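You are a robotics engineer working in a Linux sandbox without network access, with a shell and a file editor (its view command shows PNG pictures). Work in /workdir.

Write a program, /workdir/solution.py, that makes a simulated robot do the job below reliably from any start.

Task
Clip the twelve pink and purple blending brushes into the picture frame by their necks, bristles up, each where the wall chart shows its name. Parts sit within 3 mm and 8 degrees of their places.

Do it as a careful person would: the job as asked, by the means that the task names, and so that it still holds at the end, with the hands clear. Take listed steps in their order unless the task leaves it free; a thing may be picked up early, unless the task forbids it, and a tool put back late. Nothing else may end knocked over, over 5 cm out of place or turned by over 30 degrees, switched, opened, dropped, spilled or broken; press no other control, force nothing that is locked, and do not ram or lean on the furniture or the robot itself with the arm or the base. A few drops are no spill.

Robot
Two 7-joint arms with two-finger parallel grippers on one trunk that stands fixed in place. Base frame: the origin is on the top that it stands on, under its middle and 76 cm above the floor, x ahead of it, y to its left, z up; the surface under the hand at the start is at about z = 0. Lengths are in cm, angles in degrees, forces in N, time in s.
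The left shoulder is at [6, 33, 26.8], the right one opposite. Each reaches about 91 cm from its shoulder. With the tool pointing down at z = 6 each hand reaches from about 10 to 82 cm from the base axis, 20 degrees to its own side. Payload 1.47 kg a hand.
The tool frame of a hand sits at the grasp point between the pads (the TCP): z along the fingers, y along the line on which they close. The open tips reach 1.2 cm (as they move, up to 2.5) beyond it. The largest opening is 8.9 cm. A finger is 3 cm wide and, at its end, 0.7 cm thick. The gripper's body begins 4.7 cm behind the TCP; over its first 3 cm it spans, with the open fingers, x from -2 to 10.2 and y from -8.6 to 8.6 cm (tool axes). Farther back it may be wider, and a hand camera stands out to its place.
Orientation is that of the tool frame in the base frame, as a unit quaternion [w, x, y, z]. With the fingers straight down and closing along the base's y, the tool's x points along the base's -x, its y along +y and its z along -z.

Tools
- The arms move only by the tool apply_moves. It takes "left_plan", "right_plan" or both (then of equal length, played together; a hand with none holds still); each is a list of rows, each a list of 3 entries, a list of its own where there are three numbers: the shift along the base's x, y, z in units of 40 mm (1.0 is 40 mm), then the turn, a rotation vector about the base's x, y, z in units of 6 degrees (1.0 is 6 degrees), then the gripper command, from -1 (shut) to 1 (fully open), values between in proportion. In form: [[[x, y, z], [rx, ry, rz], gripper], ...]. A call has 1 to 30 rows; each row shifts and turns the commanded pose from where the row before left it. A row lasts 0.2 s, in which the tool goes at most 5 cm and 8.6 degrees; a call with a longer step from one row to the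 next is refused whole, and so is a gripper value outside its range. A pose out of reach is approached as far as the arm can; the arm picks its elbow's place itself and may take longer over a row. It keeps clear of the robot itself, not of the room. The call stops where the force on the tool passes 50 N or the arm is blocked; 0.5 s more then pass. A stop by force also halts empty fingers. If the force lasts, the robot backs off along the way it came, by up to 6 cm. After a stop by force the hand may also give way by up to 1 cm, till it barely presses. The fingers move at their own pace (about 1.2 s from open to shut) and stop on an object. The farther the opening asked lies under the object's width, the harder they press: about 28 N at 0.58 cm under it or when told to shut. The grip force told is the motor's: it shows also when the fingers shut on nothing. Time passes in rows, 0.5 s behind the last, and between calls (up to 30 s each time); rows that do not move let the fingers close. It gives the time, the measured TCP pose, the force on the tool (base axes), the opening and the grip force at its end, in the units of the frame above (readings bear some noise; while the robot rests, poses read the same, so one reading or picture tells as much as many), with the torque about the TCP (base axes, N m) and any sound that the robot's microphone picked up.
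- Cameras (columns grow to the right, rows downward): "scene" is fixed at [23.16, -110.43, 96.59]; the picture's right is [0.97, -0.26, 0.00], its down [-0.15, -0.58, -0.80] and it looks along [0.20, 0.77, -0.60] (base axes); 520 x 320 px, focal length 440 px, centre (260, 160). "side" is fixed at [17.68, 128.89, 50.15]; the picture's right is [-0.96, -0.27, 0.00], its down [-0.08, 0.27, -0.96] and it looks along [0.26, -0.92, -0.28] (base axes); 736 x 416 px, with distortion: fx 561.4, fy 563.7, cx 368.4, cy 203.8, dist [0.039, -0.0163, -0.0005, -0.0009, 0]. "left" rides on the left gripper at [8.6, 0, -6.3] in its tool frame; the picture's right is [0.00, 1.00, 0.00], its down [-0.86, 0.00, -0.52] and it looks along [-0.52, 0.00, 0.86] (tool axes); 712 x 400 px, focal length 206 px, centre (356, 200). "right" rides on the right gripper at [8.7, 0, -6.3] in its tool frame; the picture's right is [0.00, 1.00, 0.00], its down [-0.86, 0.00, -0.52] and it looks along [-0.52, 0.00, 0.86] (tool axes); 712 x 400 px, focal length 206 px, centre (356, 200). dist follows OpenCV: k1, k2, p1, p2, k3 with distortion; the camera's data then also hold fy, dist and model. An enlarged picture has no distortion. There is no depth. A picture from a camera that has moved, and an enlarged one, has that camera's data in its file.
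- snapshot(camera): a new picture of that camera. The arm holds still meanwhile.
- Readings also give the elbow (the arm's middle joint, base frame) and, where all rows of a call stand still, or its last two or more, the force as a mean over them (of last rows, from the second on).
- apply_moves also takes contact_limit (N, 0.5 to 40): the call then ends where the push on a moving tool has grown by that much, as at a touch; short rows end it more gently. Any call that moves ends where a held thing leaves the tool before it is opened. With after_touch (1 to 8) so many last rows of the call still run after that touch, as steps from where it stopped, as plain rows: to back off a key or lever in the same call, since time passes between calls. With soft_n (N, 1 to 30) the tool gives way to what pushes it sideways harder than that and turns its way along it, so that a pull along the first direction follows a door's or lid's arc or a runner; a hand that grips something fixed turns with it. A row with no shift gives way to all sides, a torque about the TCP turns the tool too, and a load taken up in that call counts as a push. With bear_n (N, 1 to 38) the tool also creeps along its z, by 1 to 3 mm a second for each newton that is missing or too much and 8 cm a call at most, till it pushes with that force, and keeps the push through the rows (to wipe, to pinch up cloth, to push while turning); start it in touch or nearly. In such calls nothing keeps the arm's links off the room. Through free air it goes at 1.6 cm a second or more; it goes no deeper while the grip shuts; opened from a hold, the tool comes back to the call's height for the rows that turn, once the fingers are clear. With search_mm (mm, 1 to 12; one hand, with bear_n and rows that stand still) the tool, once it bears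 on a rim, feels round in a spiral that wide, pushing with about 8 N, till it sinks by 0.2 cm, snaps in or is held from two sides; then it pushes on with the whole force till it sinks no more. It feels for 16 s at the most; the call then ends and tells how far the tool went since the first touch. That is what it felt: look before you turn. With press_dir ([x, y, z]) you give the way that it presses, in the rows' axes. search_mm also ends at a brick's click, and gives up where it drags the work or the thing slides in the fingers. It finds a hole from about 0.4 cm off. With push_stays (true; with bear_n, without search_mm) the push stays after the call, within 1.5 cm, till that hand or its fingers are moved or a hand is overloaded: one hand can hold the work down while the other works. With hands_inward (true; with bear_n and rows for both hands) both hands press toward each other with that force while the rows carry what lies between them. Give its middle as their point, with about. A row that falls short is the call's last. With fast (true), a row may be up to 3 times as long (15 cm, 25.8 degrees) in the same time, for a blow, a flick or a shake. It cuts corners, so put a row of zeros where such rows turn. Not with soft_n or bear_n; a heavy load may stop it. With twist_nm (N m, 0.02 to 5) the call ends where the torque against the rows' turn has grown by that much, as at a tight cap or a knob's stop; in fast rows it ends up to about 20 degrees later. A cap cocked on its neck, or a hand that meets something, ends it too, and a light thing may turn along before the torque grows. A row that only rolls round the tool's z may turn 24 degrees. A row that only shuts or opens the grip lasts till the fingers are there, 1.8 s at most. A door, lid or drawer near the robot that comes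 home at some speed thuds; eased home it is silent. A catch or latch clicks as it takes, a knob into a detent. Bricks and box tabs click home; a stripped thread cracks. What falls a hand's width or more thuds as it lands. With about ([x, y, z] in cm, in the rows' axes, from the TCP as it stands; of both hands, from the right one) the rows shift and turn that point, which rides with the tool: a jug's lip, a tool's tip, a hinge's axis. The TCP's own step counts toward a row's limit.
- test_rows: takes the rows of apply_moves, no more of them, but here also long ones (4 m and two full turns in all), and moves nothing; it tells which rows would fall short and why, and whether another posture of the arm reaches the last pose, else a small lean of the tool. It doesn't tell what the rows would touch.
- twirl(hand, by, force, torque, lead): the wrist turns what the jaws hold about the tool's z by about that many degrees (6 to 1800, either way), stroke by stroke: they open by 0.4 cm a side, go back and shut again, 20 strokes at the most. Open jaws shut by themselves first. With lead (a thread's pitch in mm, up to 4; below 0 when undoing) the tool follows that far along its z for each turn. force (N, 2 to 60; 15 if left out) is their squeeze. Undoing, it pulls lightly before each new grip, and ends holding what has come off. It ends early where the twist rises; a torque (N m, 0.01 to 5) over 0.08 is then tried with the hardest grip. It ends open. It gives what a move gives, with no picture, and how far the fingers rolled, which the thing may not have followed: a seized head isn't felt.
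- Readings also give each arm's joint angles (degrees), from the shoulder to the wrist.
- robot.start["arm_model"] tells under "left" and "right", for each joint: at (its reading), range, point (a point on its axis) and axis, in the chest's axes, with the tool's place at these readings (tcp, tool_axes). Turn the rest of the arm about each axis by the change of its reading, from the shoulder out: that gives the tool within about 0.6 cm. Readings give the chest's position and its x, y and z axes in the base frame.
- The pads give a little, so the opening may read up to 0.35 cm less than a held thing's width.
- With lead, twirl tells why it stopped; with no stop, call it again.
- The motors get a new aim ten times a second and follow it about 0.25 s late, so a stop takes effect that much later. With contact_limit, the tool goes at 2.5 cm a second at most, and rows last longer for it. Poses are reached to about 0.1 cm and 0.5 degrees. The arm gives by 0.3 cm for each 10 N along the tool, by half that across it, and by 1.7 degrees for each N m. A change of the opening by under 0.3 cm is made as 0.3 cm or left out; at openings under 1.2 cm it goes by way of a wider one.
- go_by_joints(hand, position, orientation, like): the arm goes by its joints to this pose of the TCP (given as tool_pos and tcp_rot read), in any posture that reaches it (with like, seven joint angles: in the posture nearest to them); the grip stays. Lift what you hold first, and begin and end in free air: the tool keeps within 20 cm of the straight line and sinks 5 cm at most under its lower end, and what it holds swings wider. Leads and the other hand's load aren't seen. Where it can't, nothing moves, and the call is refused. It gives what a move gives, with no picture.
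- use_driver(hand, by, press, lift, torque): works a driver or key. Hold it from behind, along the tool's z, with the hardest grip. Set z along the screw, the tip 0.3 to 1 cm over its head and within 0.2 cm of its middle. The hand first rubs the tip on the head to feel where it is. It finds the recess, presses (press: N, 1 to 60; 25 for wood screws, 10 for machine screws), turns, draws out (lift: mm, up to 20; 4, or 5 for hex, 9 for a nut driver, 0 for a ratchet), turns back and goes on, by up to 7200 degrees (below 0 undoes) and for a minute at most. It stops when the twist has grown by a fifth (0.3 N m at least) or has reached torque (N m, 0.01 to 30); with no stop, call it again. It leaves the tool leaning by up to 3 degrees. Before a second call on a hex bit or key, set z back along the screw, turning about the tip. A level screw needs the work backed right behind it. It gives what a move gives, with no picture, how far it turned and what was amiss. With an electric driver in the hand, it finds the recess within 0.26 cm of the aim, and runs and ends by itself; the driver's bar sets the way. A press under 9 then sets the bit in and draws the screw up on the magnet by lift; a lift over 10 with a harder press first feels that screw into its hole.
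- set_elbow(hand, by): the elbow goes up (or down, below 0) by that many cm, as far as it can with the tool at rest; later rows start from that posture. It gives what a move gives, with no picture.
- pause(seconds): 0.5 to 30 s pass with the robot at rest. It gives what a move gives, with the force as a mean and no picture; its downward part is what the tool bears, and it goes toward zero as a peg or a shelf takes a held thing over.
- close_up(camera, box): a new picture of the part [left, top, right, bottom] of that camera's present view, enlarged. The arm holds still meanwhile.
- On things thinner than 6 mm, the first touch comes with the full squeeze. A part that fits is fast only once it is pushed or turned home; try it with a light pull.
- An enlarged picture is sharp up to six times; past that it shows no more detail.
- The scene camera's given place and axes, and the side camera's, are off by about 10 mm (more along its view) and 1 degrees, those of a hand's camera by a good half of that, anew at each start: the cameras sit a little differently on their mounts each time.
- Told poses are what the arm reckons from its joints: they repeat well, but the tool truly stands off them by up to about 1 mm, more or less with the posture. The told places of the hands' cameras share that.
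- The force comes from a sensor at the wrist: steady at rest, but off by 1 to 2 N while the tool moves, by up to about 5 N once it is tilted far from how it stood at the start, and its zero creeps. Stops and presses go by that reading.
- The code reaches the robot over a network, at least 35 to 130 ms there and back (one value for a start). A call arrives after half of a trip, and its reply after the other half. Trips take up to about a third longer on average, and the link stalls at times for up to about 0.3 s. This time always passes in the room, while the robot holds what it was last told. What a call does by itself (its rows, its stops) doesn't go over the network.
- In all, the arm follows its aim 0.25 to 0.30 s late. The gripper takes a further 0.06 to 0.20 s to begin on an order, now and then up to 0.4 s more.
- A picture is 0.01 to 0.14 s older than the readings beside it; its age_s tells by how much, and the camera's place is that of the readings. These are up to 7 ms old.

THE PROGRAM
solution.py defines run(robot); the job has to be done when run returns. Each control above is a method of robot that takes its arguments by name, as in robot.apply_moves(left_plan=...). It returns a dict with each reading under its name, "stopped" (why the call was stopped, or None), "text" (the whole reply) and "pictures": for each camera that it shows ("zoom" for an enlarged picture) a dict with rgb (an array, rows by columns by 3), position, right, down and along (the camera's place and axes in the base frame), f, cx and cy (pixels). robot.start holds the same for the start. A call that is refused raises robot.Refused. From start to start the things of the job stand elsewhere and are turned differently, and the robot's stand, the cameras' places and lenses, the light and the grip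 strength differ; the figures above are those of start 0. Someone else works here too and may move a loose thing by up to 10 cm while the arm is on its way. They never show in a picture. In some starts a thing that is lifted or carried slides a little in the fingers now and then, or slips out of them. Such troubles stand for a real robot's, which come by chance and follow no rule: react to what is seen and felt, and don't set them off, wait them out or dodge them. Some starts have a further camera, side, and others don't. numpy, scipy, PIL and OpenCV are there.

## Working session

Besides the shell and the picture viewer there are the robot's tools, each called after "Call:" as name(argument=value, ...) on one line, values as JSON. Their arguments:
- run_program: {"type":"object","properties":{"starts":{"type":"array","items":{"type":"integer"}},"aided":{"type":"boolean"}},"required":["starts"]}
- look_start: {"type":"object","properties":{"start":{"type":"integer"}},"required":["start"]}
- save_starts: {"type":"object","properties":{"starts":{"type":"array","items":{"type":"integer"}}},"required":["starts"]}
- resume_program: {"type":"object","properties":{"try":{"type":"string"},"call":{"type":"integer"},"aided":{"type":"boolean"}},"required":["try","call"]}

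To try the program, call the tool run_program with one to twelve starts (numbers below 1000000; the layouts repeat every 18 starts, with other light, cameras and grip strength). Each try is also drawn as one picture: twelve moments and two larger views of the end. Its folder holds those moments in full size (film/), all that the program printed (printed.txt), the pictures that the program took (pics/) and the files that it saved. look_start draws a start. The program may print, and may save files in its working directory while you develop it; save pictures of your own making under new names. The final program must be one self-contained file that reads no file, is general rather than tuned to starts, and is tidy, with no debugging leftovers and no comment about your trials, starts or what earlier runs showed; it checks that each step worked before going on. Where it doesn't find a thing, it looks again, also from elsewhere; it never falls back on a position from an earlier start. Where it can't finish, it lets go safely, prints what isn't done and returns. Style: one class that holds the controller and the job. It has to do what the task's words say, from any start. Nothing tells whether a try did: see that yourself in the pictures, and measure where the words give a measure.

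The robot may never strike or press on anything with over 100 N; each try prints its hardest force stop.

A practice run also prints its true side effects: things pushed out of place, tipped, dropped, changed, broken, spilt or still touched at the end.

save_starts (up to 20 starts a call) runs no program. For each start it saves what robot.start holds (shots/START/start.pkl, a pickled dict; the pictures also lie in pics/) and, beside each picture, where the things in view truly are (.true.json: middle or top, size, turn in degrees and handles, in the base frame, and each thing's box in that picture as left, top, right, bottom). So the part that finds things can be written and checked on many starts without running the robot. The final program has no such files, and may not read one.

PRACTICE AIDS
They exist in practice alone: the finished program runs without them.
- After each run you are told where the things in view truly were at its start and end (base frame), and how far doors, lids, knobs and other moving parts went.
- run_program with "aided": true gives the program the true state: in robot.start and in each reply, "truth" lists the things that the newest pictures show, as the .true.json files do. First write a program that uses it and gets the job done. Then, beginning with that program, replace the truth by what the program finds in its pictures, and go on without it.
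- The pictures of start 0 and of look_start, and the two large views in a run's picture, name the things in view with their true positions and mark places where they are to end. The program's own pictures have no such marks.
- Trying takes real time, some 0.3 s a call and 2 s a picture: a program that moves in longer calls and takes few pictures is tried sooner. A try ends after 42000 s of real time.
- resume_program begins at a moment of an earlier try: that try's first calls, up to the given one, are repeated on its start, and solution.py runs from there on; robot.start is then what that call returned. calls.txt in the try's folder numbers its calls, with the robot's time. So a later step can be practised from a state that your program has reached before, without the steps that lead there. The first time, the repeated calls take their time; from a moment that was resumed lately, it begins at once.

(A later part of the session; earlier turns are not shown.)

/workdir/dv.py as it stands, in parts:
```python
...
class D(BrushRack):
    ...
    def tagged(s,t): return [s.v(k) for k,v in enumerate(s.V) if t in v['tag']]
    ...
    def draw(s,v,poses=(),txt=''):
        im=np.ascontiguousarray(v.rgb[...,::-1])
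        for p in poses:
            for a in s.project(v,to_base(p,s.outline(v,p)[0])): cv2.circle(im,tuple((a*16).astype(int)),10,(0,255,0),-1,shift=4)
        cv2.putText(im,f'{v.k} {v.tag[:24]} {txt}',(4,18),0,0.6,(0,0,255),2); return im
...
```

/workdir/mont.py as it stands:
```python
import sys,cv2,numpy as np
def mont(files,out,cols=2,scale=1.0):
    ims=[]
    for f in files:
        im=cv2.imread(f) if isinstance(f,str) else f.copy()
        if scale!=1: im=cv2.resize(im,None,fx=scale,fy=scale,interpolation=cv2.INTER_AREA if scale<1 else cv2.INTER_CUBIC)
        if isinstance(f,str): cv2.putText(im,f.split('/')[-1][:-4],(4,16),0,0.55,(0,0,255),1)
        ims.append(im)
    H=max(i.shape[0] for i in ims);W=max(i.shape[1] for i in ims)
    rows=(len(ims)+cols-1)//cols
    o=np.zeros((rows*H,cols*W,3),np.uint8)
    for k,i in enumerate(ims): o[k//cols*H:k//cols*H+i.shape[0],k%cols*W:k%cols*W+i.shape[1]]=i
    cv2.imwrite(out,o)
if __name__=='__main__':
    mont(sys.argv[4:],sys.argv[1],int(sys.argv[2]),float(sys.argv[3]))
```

Call:
run_program(starts=[72,73,75,77,83], aided=true)

```text
start 72: the program ran to its end; ended at 336 s after 308 calls; force stops 0; side effects: none; picture: runs/020_start72/film.png
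truly, at the start (base frame, cm): blending brush middle [37.4, 35.5, 1.2], turned -1.0 degrees; blending brush middle [37.7, 31.9, 1.2], turned 8.0 degrees; blending brush middle [36.6, 27.6, 1.2], turned -11.0 degrees; blending brush middle [32.5, -17.9, 1.2], turned 9.0 degrees; blending brush middle [33.7, -21.0, 1.2], turned -5.0 degrees; blending brush middle [32.8, -24.4, 1.2], turned -1.0 degrees; blending brush middle [20.8, 33.1, 1.2], turned -66.0 degrees; blending brush middle [19.6, -24.1, 1.2], turned -77.0 degrees; blending brush middle [32.6, -27.3, 1.2], turned 1.0 degrees; blending brush middle [32.9, -30.3, 1.2], turned 5.0 degrees; blending brush middle [37.8, -38.5, 1.2], turned 14.0 degrees; blending brush middle [32.2, -32.9, 1.2], turned 4.0 degrees; sixth lower clip tongue middle [40.4, -5.7, 1.6], turned to -0.0 degrees (shut 0.0, open 28.0); first lower clip tongue middle [40.4, 13.4, 1.6], turned to -0.0 degrees (shut 0.0, open 28.0); second lower clip tongue middle [40.5, 9.5, 1.6], turned to -0.0 degrees (shut 0.0, open 28.0); fifth lower clip tongue middle [40.7, -2.1, 1.6], turned to -0.0 degrees (shut 0.0, open 28.0)
truly, at the end (base frame, cm): blending brush middle [39.4, 12.8, 2.6], turned -11.0 degrees; blending brush middle [44.2, 22.7, 1.9], turned -19.0 degrees; blending brush middle [36.1, 44.9, 0.6], turned 27.0 degrees; blending brush middle [38.1, 4.3, 2.0], turned 25.0 degrees; blending brush middle [33.7, -21.0, 1.2], turned -5.0 degrees; blending brush middle [32.8, -24.4, 1.2], turned -1.0 degrees; blending brush middle [20.8, 33.1, 1.2], turned -66.0 degrees; blending brush middle [19.6, -24.1, 1.2], turned -77.0 degrees; blending brush middle [32.6, -27.3, 1.2], turned 1.0 degrees; blending brush middle [46.0, 7.8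, 1.9], turned 49.0 degrees; blending brush middle [50.0, -21.9, 1.2], turned -30.0 degrees; blending brush middle [48.9, -18.2, 1.2], turned -18.0 degrees; fourth lower clip tongue middle [40.6, 1.6, 1.6], turned to -0.0 degrees (shut 0.0, open 28.0); fifth lower clip tongue middle [40.7, -2.1, 1.6], turned to -0.0 degrees (shut 0.0, open 28.0); third lower clip tongue middle [40.5, 5.5, 1.6], turned to -0.0 degrees (shut 0.0, open 28.0); sixth lower clip tongue middle [40.4, -5.7, 1.6], turned to -0.0 degrees (shut 0.0, open 28.0)
truly, parts that move: sixth lower clip tongue turns from 0 (shut) to 28 (open) degrees: -0 at the start, -0 to -0 on the way, -0 at the end; first lower clip tongue turns from 0 (shut) to 28 (open) degrees: -0 at the start, -0 to -0 on the way, -0 at the end; second lower clip tongue turns from 0 (shut) to 28 (open) degrees: -0 at the start, -0 to -0 on the way, -0 at the end; fifth lower clip tongue turns from 0 (shut) to 28 (open) degrees: -0 at the start, -0 to -0 on the way, -0 at the end; fourth lower clip tongue turns from 0 (shut) to 28 (open) degrees: -0 at the start, -0 to -0 on the way, -0 at the end; loose clip tongue turns from 0 (shut) to 28 (open) degrees: -0 at the start, -0 to -0 on the way, -0 at the end; loose clip tongue turns from 0 (shut) to 28 (open) degrees: -0 at the start, -0 to -0 on the way, -0 at the end; loose clip tongue turns from 0 (shut) to 28 (open) degrees: -0 at the start, -0 to -0 on the way, -0 at the end
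real 349 clock 335.3 views 95 calls 226

start 73: the program ran to its end; ended at 331 s after 319 calls; force stops 0; side effects: none; picture: runs/020_start73/film.png
truly, at the start (base frame, cm): blending brush middle [37.4, 45.5, 1.2], turned -1.0 degrees; blending brush middle [37.7, 41.9, 1.2], turned 8.0 degrees; blending brush middle [37.5, 37.7, 1.2], turned -10.0 degrees; blending brush middle [32.5, -7.9, 1.2], turned 9.0 degrees; blending brush middle [33.7, -11.0, 1.2], turned -5.0 degrees; blending brush middle [32.8, -14.4, 1.2], turned -1.0 degrees; blending brush middle [21.8, 43.6, 1.2], turned -107.0 degrees; blending brush middle [20.3, -15.3, 1.2], turned -86.0 degrees; blending brush middle [32.6, -17.3, 1.2], turned 1.0 degrees; blending brush middle [32.9, -20.3, 1.2], turned 5.0 degrees; blending brush middle [31.5, -28.0, 1.2], turned 8.0 degrees; blending brush middle [32.2, -22.9, 1.2], turned 4.0 degrees; sixth lower clip tongue middle [40.4, 4.3, 1.6], turned to -0.0 degrees (shut 0.0, open 28.0); fifth lower clip tongue middle [40.7, 7.9, 1.6], turned to -0.0 degrees (shut 0.0, open 28.0); sixth upper clip tongue middle [55.7, 3.7, 1.6], turned to -0.0 degrees (shut 0.0, open 28.0); fifth upper clip tongue middle [55.9, 7.4, 1.6], turned to -0.0 degrees (shut 0.0, open 28.0)
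truly, at the end (base frame, cm): blending brush middle [46.1, 25.5, 2.1], turned 0.0 degrees; blending brush middle [47.4, 15.3, 2.1], turned -31.0 degrees; blending brush middle [41.2, 33.7, 1.2], turned 1.0 degrees; blending brush middle [32.4, -7.7, 1.2], turned 8.0 degrees; blending brush middle [33.6, -9.9, 1.2], turned 6.0 degrees; blending brush middle [32.7, -14.4, 1.2], turned -3.0 degrees; blending brush middle [54.3, 37.0, 1.2], turned -13.0 degrees; blending brush middle [20.3, -15.3, 1.2], turned -86.0 degrees; blending brush middle [32.6, -17.3, 1.2], turned 0.0 degrees; blending brush middle [38.9, -8.1, 1.9], turned -1.0 degrees; blending brush middle [35.2, -12.4, 1.2], turned -1.0 degrees; blending brush middle [43.4, -6.5, 1.2], turned -11.0 degrees; blending brush middle [37.1, 49.3, 1.2], turned -1.0 degrees; backing paper middle [45.4, -17.5, 1.0], turned -178.0 degrees; adhesive clip middle [45.4, -17.5, 0.9], turned -178.0 degrees; loose clip tongue middle [45.7, -15.5, 0.7], turned to -0.0 degrees (shut 0.0, open 28.0)
truly, parts that move: sixth lower clip tongue turns from 0 (shut) to 28 (open) degrees: -0 at the start, -0 to -0 on the way, -0 at the end; fifth lower clip tongue turns from 0 (shut) to 28 (open) degrees: -0 at the start, -0 to -0 on the way, -0 at the end; sixth upper clip tongue turns from 0 (shut) to 28 (open) degrees: -0 at the start, -0 to -0 on the way, -0 at the end; fifth upper clip tongue turns from 0 (shut) to 28 (open) degrees: -0 at the start, -0 to -0 on the way, -0 at the end; loose clip tongue turns from 0 (shut) to 28 (open) degrees: -0 at the start, -0 to -0 on the way, -0 at the end; loose clip tongue turns from 0 (shut) to 28 (open) degrees: -0 at the start, -0 to -0 on the way, -0 at the end; first lower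 clip tongue turns from 0 (shut) to 28 (open) degrees: -0 at the start, -0 to -0 on the way, -0 at the end; second lower clip tongue turns from 0 (shut) to 28 (open) degrees: -0 at the start, -0 to -0 on the way, -0 at the end
real 353 clock 331.0 views 96 calls 233

start 75: the program ran to its end; ended at 237 s after 246 calls; force stops 0; side effects: none; picture: runs/020_start75/film.png
truly, at the start (base frame, cm): blending brush middle [37.4, 40.5, 1.2], turned -1.0 degrees; blending brush middle [37.8, 36.9, 1.2], turned 8.0 degrees; blending brush middle [36.6, 32.6, 1.2], turned -11.0 degrees; blending brush middle [32.5, -12.9, 1.2], turned 9.0 degrees; blending brush middle [33.7, -16.0, 1.2], turned -5.0 degrees; blending brush middle [32.8, -19.4, 1.2], turned -1.0 degrees; blending brush middle [19.5, 39.7, 1.2], turned -109.0 degrees; blending brush middle [19.5, -19.3, 1.2], turned 74.0 degrees; blending brush middle [32.6, -22.3, 1.2], turned 1.0 degrees; blending brush middle [32.9, -25.3, 1.2], turned 5.0 degrees; blending brush middle [41.2, -33.6, 1.2], turned 33.0 degrees; blending brush middle [32.2, -27.9, 1.2], turned 4.0 degrees; sixth upper clip tongue middle [55.7, -1.3, 1.6], turned to -0.0 degrees (shut 0.0, open 28.0); backing paper middle [50.7, 38.4, 0.1], its own corners [[49.6, 39.3, 0.3], [49.5, 37.7, 0.3], [51.9, 37.5, 0.1], [52.0, 39.0, 0.1]], 100% lying open; backing paper middle [54.3, 36.8, 0.1], its own corners [[53.9, 38.1, 0.1], [52.9, 36.9, 0.1], [54.8, 35.4, 0.1], [55.8, 36.6, 0.1]], 100% lying open; first lower clip tongue middle [40.4, 18.4, 1.6], turned to -0.0 degrees (shut 0.0, open 28.0)
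truly, at the end (base frame, cm): blending brush middle [41.7, 10.7, 2.7], turned 32.0 degrees; blending brush middle [45.9, 29.4, 1.2], turned -9.0 degrees; blending brush middle [35.0, 31.5, 1.0], turned 30.0 degrees; blending brush middle [48.7, -15.6, 1.2], turned 19.0 degrees; blending brush middle [33.7, -16.1, 1.2], turned -4.0 degrees; blending brush middle [32.8, -19.4, 1.2], turned -1.0 degrees; blending brush middle [19.5, 39.7, 1.2], turned -109.0 degrees; blending brush middle [19.5, -19.3, 1.2], turned 74.0 degrees; blending brush middle [32.6, -22.3, 1.2], turned 1.0 degrees; blending brush middle [31.8, -25.9, 1.2], turned 1.0 degrees; blending brush middle [35.9, -3.3, 2.2], turned -38.0 degrees; blending brush middle [43.5, 2.6, 1.8], turned 33.0 degrees; first lower clip tongue middle [40.4, 18.4, 1.6], turned to -0.0 degrees (shut 0.0, open 28.0); label strip middle [25.2, -39.1, 0.1], its own corners [[25.3, -35.6, 0.2], [24.2, -42.5, 0.3], [25.1, -42.6, 0.3], [26.2, -35.7, 0.2]], 100% lying open; second lower clip tongue middle [40.5, 14.5, 1.6], turned to -0.0 degrees (shut 0.0, open 28.0); label strip middle [31.2, -40.6, 0.1], its own corners [[29.1, -37.5, 0.1], [32.5, -44.1, 0.1], [33.3, -43.7, 0.1], [29.9, -37.1, 0.1]], 100% lying open
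truly, parts that move: sixth upper clip tongue turns from 0 (shut) to 28 (open) degrees: -0 at the start, -0 to -0 on the way, -0 at the end; first lower clip tongue turns from 0 (shut) to 28 (open) degrees: -0 at the start, -0 to -0 on the way, -0 at the end; fifth upper clip tongue turns from 0 (shut) to 28 (open) degrees: -0 at the start, -0 to -0 on the way, -0 at the end; loose clip tongue turns from 0 (shut) to 28 (open) degrees: -0 at the start, -0 to -0 on the way, -0 at the end; loose clip tongue turns from 0 (shut) to 28 (open) degrees: -0 at the start, -0 to -0 on the way, -0 at the end; loose clip tongue turns from 0 (shut) to 28 (open) degrees: -0 at the start, -0 to -0 on the way, -0 at the end; second lower clip tongue turns from 0 (shut) to 28 (open) degrees: -0 at the start, -0 to -0 on the way, -0 at the end; sixth lower clip tongue turns from 0 (shut) to 28 (open) degrees: -0 at the start, -0 to -0 on the way, -0 at the end
real 258 clock 237.5 views 80 calls 176

start 77: the program ran to its end; ended at 0 s after 0 calls; force stops 0; side effects: none; picture: runs/020_start77/film.png
truly, at the start (base frame, cm): blending brush middle [37.4, 25.5, 1.2], turned -1.0 degrees; blending brush middle [37.8, 21.9, 1.2], turned 8.0 degrees; blending brush middle [36.6, 17.6, 1.2], turned -11.0 degrees; blending brush middle [32.5, -27.9, 1.2], turned 9.0 degrees; blending brush middle [33.7, -31.0, 1.2], turned -5.0 degrees; blending brush middle [32.8, -34.4, 1.2], turned -1.0 degrees; blending brush middle [20.3, 24.0, 1.2], turned -107.0 degrees; blending brush middle [18.6, -38.2, 1.2], turned -63.0 degrees; blending brush middle [32.9, -37.3, 1.2], turned 0.0 degrees; blending brush middle [32.9, -40.3, 1.2], turned 5.0 degrees; blending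 brush middle [40.3, -47.4, 1.2], turned 5.0 degrees; blending brush middle [32.2, -42.9, 1.2], turned 4.0 degrees; first lower clip tongue middle [40.4, 3.4, 1.6], turned to -0.0 degrees (shut 0.0, open 28.0); sixth lower clip tongue middle [40.4, -15.7, 1.6], turned to -0.0 degrees (shut 0.0, open 28.0); second lower clip tongue middle [40.5, -0.5, 1.6], turned to -0.0 degrees (shut 0.0, open 28.0); fifth lower clip tongue middle [40.7, -12.1, 1.6], turned to -0.0 degrees (shut 0.0, open 28.0)
truly, at the end (base frame, cm): blending brush middle [37.4, 25.5, 1.2], turned -1.0 degrees; blending brush middle [37.8, 21.9, 1.2], turned 8.0 degrees; blending brush middle [36.6, 17.6, 1.2], turned -11.0 degrees; blending brush middle [32.5, -27.9, 1.2], turned 9.0 degrees; blending brush middle [33.7, -31.0, 1.2], turned -5.0 degrees; blending brush middle [32.8, -34.4, 1.2], turned -1.0 degrees; blending brush middle [20.3, 24.0, 1.2], turned -107.0 degrees; blending brush middle [18.6, -38.2, 1.2], turned -63.0 degrees; blending brush middle [32.9, -37.3, 1.2], turned 0.0 degrees; blending brush middle [32.9, -40.3, 1.2], turned 5.0 degrees; blending brush middle [40.3, -47.4, 1.2], turned 5.0 degrees; blending brush middle [32.2, -42.9, 1.2], turned 4.0 degrees; first lower clip tongue middle [40.4, 3.4, 1.6], turned to -0.0 degrees (shut 0.0, open 28.0); sixth lower clip tongue middle [40.4, -15.7, 1.6], turned to -0.0 degrees (shut 0.0, open 28.0); second lower clip tongue middle [40.5, -0.5, 1.6], turned to -0.0 degrees (shut 0.0, open 28.0); fifth lower clip tongue middle [40.7, -12.1, 1.6], turned to -0.0 degrees (shut 0.0, open 28.0)
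truly, parts that move: first lower clip tongue turns from 0 (shut) to 28 (open) degrees: -0 at the start, -0 to -0 on the way, -0 at the end; sixth lower clip tongue turns from 0 (shut) to 28 (open) degrees: -0 at the start, -0 to -0 on the way, -0 at the end; second lower clip tongue turns from 0 (shut) to 28 (open) degrees: -0 at the start, -0 to -0 on the way, -0 at the end; fifth lower clip tongue turns from 0 (shut) to 28 (open) degrees: -0 at the start, -0 to -0 on the way, -0 at the end
Traceback (most recent call last):
  File "solution.py", line 1376, in run
    d.run()
    ~~~~~^^
  File "solution.py", line 1396, in _run
    rng = np.random.default_rng(int(s.now['left_tool_pos'][0] * 100 + s.robot.start['pictures']['scene']['position'][0] * 1000))
  File "numpy/random/_generator.pyx", line 5082, in numpy.random._generator.default_rng
  File "numpy/random/_pcg64.pyx", line 123, in numpy.random._pcg64.PCG64.__init__
  File "numpy/random/bit_generator.pyx", line 535, in numpy.random.bit_generator.BitGenerator.__init__
  File "numpy/random/bit_generator.pyx", line 315, in numpy.random.bit_generator.SeedSequence.__init__
  File "numpy/random/bit_generator.pyx", line 389, in numpy.random.bit_generator.SeedSequence.get_assembled_entropy
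  File "numpy/random/bit_generator.pyx", line 140, in numpy.random.bit_generator._coerce_to_uint32_array
  File "numpy/random/bit_generator.pyx", line 70, in numpy.random.bit_generator._int_to_uint32_array
ValueError: expected non-negative integer
real 0 clock 0.0 views 0 calls 0

start 83: the program ran to its end; ended at 0 s after 0 calls; force stops 0; side effects: none; picture: runs/020_start83/film.png
truly, at the start (base frame, cm): blending brush middle [32.4, 30.5, 1.2], turned -1.0 degrees; blending brush middle [32.8, 26.9, 1.2], turned 8.0 degrees; blending brush middle [31.6, 22.6, 1.2], turned -11.0 degrees; blending brush middle [27.5, -22.9, 1.2], turned 9.0 degrees; blending brush middle [28.7, -26.0, 1.2], turned -5.0 degrees; blending brush middle [27.8, -29.4, 1.2], turned -1.0 degrees; blending brush middle [17.8, 30.8, 1.2], turned -89.0 degrees; blending brush middle [15.1, -35.4, 1.2], turned -94.0 degrees; blending brush middle [27.6, -32.3, 1.2], turned 1.0 degrees; blending brush middle [27.9, -35.3, 1.2], turned 5.0 degrees; blending brush middle [29.3, -42.7, 1.2], turned 20.0 degrees; blending brush middle [27.2, -37.9, 1.2], turned 4.0 degrees; loose clip tongue middle [40.7, -30.5, 0.7], turned to -0.0 degrees (shut 0.0, open 28.0); sixth lower clip tongue middle [35.4, -10.7, 1.6], turned to -0.0 degrees (shut 0.0, open 28.0); backing paper middle [40.4, -32.5, 1.0], turned -178.0 degrees; backing paper middle [45.7, 28.4, 0.1], its own corners [[44.6, 29.3, 0.3], [44.5, 27.7, 0.3], [46.9, 27.5, 0.1], [47.0, 29.0, 0.1]], 100% lying open
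truly, at the end (base frame, cm): blending brush middle [32.4, 30.5, 1.2], turned -1.0 degrees; blending brush middle [32.8, 26.9, 1.2], turned 8.0 degrees; blending brush middle [31.6, 22.6, 1.2], turned -11.0 degrees; blending brush middle [27.5, -22.9, 1.2], turned 9.0 degrees; blending brush middle [28.7, -26.0, 1.2], turned -5.0 degrees; blending brush middle [27.8, -29.4, 1.2], turned -1.0 degrees; blending brush middle [17.8, 30.8, 1.2], turned -89.0 degrees; blending brush middle [15.1, -35.4, 1.2], turned -94.0 degrees; blending brush middle [27.6, -32.3, 1.2], turned 1.0 degrees; blending brush middle [27.9, -35.3, 1.2], turned 5.0 degrees; blending brush middle [29.3, -42.7, 1.2], turned 20.0 degrees; blending brush middle [27.2, -37.9, 1.2], turned 4.0 degrees; loose clip tongue middle [40.7, -30.5, 0.7], turned to -0.0 degrees (shut 0.0, open 28.0); sixth lower clip tongue middle [35.4, -10.7, 1.6], turned to -0.0 degrees (shut 0.0, open 28.0); backing paper middle [40.4, -32.5, 1.0], turned -178.0 degrees; backing paper middle [45.7, 28.4, 0.1], its own corners [[44.6, 29.3, 0.3], [44.5, 27.7, 0.3], [46.9, 27.5, 0.1], [47.0, 29.0, 0.1]], 100% lying open
truly, parts that move: loose clip tongue turns from 0 (shut) to 28 (open) degrees: -0 at the start, -0 to -0 on the way, -0 at the end; sixth lower clip tongue turns from 0 (shut) to 28 (open) degrees: -0 at the start, -0 to -0 on the way, -0 at the end
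Traceback (most recent call last):
  File "solution.py", line 1376, in run
    d.run()
    ~~~~~^^
  File "solution.py", line 1396, in _run
    rng = np.random.default_rng(int(s.now['left_tool_pos'][0] * 100 + s.robot.start['pictures']['scene']['position'][0] * 1000))
  File "numpy/random/_generator.pyx", line 5082, in numpy.random._generator.default_rng
  File "numpy/random/_pcg64.pyx", line 123, in numpy.random._pcg64.PCG64.__init__
  File "numpy/random/bit_generator.pyx", line 535, in numpy.random.bit_generator.BitGenerator.__init__
  File "numpy/random/bit_generator.pyx", line 315, in numpy.random.bit_generator.SeedSequence.__init__
  File "numpy/random/bit_generator.pyx", line 389, in numpy.random.bit_generator.SeedSequence.get_assembled_entropy
  File "numpy/random/bit_generator.pyx", line 140, in numpy.random.bit_generator._coerce_to_uint32_array
  File "numpy/random/bit_generator.pyx", line 70, in numpy.random.bit_generator._int_to_uint32_array
ValueError: expected non-negative integer
real 0 clock 0.0 views 0 calls 0
```

```bash
cd /workdir; for s in 72 73 75; do echo == $s; grep -vE "^loose|^mount|^clips|true take|DROP|SOUND" runs/020_start$s/log.txt | cut -c1-330 | head -14; done; python - <<'E'
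from dv import *
ims=[]
for r in ('72','73','75'):
    s=D('020_start'+r); ims+=[s.draw(v) for v in s.tagged('dropzoom')[::3]]
mont(ims,'tmp/m.png',5,0.55)
E
```

```text
== 72
   105s v37 take right [ 37.8  -38.5    0.58  14.1   -0.     0.  ] (1.0, 180, 0) op 0.99 q 0.65
131s [159] v37 turn_over(right) -> None
turned 131.4 left [ -3.48   0.    -1.71 180.     0.3  179.93] 1.89
140s [167] v38 lay_down(left) -> None
laid [ 53.99  25.95   1.63  -0.     0.07 179.82] [ 53.6  25.5   0.6  -3.  173. ] [40, 42, 44]
   153s v45 take left [ 53.47  25.37   1.03  -2.79  -7.   180.  ] (1.0, 180, 0) op 1.12 q 0.69
177s [201] v45 turn_over(left) -> None
turned 176.9 right [ -3.53   0.    -1.72 180.    -0.19  -0.02] 1.84
185s [209] v46 lay_down(right) -> None
laid [ 49.92 -21.94   0.81 -29.8   -0.11  -0.16] [ 50.  -21.9   1.2 -30.    0. ] [48, 50, 52]
   200s v53 take left [37.39 35.42  0.58 -1.14  0.   -0.  ] (-3.5, 180, 0) op 1.84 q 0.67
   218s v60 take left [ 36.5   27.44   0.58 349.17   0.     0.  ] (0.0, 180, 0) op 1.44 q 0.59
   239s v67 take right [ 32.27 -32.86   0.58   4.27  -0.     0.  ] (1.8, 180, 0) op 0.83 q 0.56
   261s v74 take right [ 32.52 -17.92   0.58   8.65   0.    -0.  ] (1.0, 180, 0) op 0.99 q 0.58
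== 73
   98s v37 take left [ 21.88  43.89   0.58 253.8   -0.     0.  ] (1.0, 180, 0) op 1.2 q 0.7
126s [152] v37 turn_over(left) -> None
turned 126.5 right [  -3.5     0.     -1.74  180.     -0.06 -180.  ] 1.85
139s [163] v38 lay_down(right) -> None
laid [ 50.09 -11.91   1.77 -30.27  -0.34 179.84] [ 50.3 -12.1   0.6 -29.  173. ] [40, 42, 44]
   153s v45 take right [ 50.04 -11.99   1.02 -28.86  -7.   180.  ] (1.0, 180, 0) op 1.12 q 0.73
179s [201] v45 turn_over(right) -> None
turned 178.9 left [ -3.5    0.    -1.7  180.     0.32   0.11] 1.85
   SHORT lay_down left [ 42.  16.  20. 180.   0.  -0.] [  46.   -8.    3. -180.    0.    0.] left hand would fall short: row 2, 3, 4 (row 2: the arm would meet the other arm; short by 0.8 cm and 0.0 degrees; no clear posture reaches the last pose from here; it does with the tool turned by [-1
188s [210] v46 lay_down(left) -> None
laid [53.94 36.07  0.86  0.11 -0.14 -0.12] [54.1 36.   1.2  0.   0. ] [48, 50, 52]
   203s v53 take left [37.32 45.57  0.58 -1.17  0.   -0.  ] (-3.5, 180, 0) op 1.85 q 0.72
   224s v60 take right [ 31.55 -27.92   0.58   8.2   -0.     0.  ] (-3.5, 180, 0) op 1.88 q 0.67
   246s v67 take left [ 37.45  37.73   0.58 350.14   0.     0.  ] (0.0, 180, 0) op 1.4 q 0.58
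== 75
FAILED the brush is out of reach (s.views)-1} take", hand, brush.pose, brush.grasp, 'op', s.now[hand + '_opening'], 'q', np.round(s.q[1], 2)); s.err(brush.pose, 'take')
    ~~~~~~~~~~~~^^^^^^^^^^^^^^^^
  File "solution.py", line 982, in take
    grasp = self.choose_grasp(hand, brush, grasps)
  File "solution.py", line 978, in choose_grasp
    raise RuntimeError('the brush is out of reach')
RuntimeError: the brush is out of reach

   98s v37 take left [37.29 40.48  0.58 -1.14  0.    0.  ] (-3.5, 180, 0) op 1.84 q 0.71
   122s v44 take right [ 41.3  -33.64   0.58  32.79  -0.     0.  ] (-3.5, 180, 0) op 1.84 q 0.75
   148s v51 take left [ 36.4   32.55   0.58 349.12   0.     0.  ] (0.0, 180, 0) op 1.44 q 0.6
   168s v58 take right [ 32.41 -27.93   0.58   4.4   -0.     0.  ] (1.8, 180, 0) op 0.79 q 0.48
   200s v65 take right [ 32.61 -12.87   0.58   8.72   0.     0.  ] (1.0, 180, 0) op 1.08 q 0.55
   220s v72 take left [37.59 36.88  0.58  7.64  0.   -0.  ] (-3.5, 180, 0) op 1.84 q 0.63
```

View /workdir/tmp/m.png

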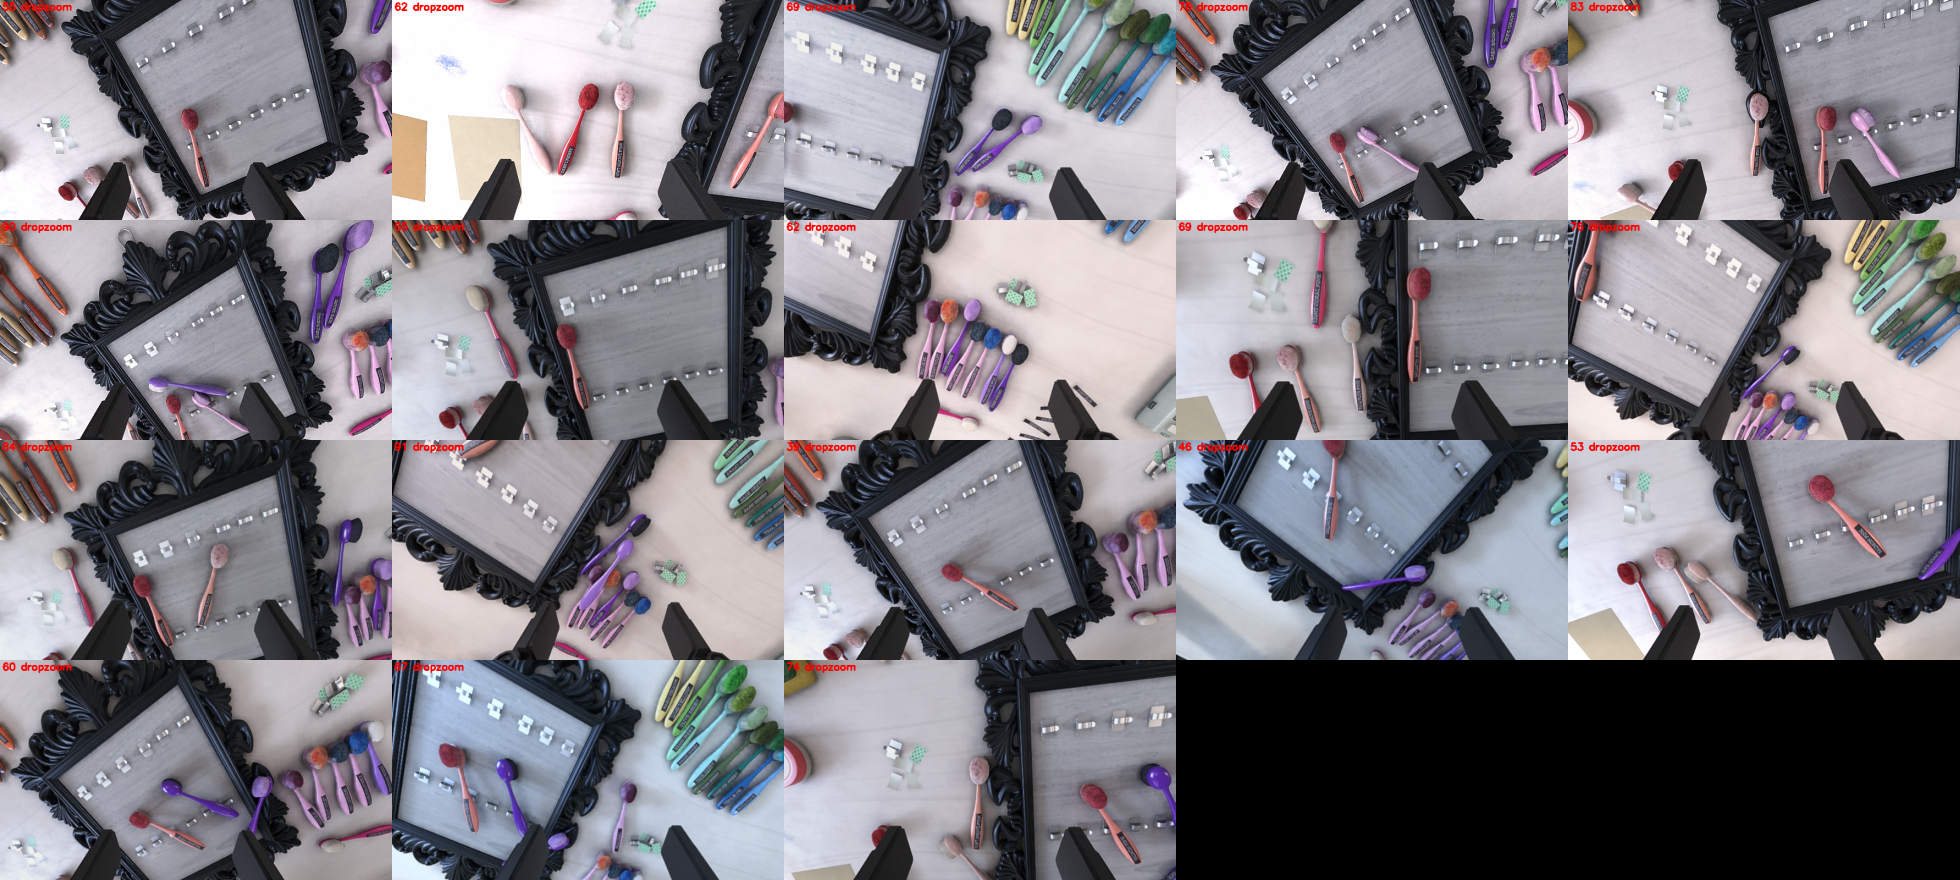

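```bash
cd /workdir && ls && wc -l src/* && cat build.py && cat ed.py
```

```text
base.txt
build.py
cal1.py
det1.py
det2.py
dev_base.py
dv.py
ed.py
geo.py
mod1.py
mont.py
pics
runs
shots
show.py
solution.py
src
src_v1
st.py
start0
t1.py
t10.py
t11.py
t12.py
t2.py
t3.py
t4.py
t5.py
t6.py
t7.py
t8.py
t9.py
tmp
tv.py
  198 src/1_head.py
  140 src/2_control.py
  280 src/3_vision.py
  184 src/4_reading.py
  127 src/5_job.py
  341 src/6_handling.py
  113 src/dev_tail.py
    0 src/trace.txt
 1383 total
import sys,glob
src=''.join(open(f).read() for f in sorted(glob.glob('/workdir/src/[1-9]_*.py')))
if 'final' in sys.argv:
    src+='\n\ndef run(robot):\n    BrushRack(robot).run()\n'
else:
    src+='\nTRACE='+repr(open('/workdir/src/trace.txt').read().split())+open('/workdir/src/dev_tail.py').read()
    for a in sys.argv[1:]:
        if a.endswith('.py'): src+='\n'+open(a).read()
open('/workdir/solution.py','w').write(src); compile(src,'s','exec'); print(src.count('\n'),'lines')
import re
defined=set(re.findall(r'def (\w+)\(',src))|set(re.findall(r'\b(?:self|s)\.(\w+)(?:, self\.\w+)* = ',src))|set(re.findall(r', self\.(\w+) = ',src))
print('missing:',set(re.findall(r'self\.(\w+)',src))-defined)
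import symtable,builtins
top=symtable.symtable(src,'s','exec'); names={x.get_name() for x in top.get_symbols() if x.is_assigned() or x.is_imported()}|set(dir(builtins))
def walk(t):
    for x in t.get_symbols():
        if x.is_global() and x.is_referenced() and x.get_name() not in names: print('undefined',x.get_name(),t.get_name())
    for c in t.get_children(): walk(c)
walk(top)
def sub(f,a,b,n=1):
    t=open(f).read(); assert t.count(a)>=1,(f,a)
    if n==1: assert t.count(a)==1,(f,a,t.count(a))
    open(f,'w').write(t.replace(a,b))
def between(f,a,b,new):
    t=open(f).read(); i=t.index(a); j=t.index(b,i) if b else len(t); open(f,'w').write(t[:i]+new+t[j:])
H,C,V,R,J,K='src/1_head.py','src/2_control.py','src/3_vision.py','src/4_reading.py','src/5_job.py','src/6_handling.py'
```

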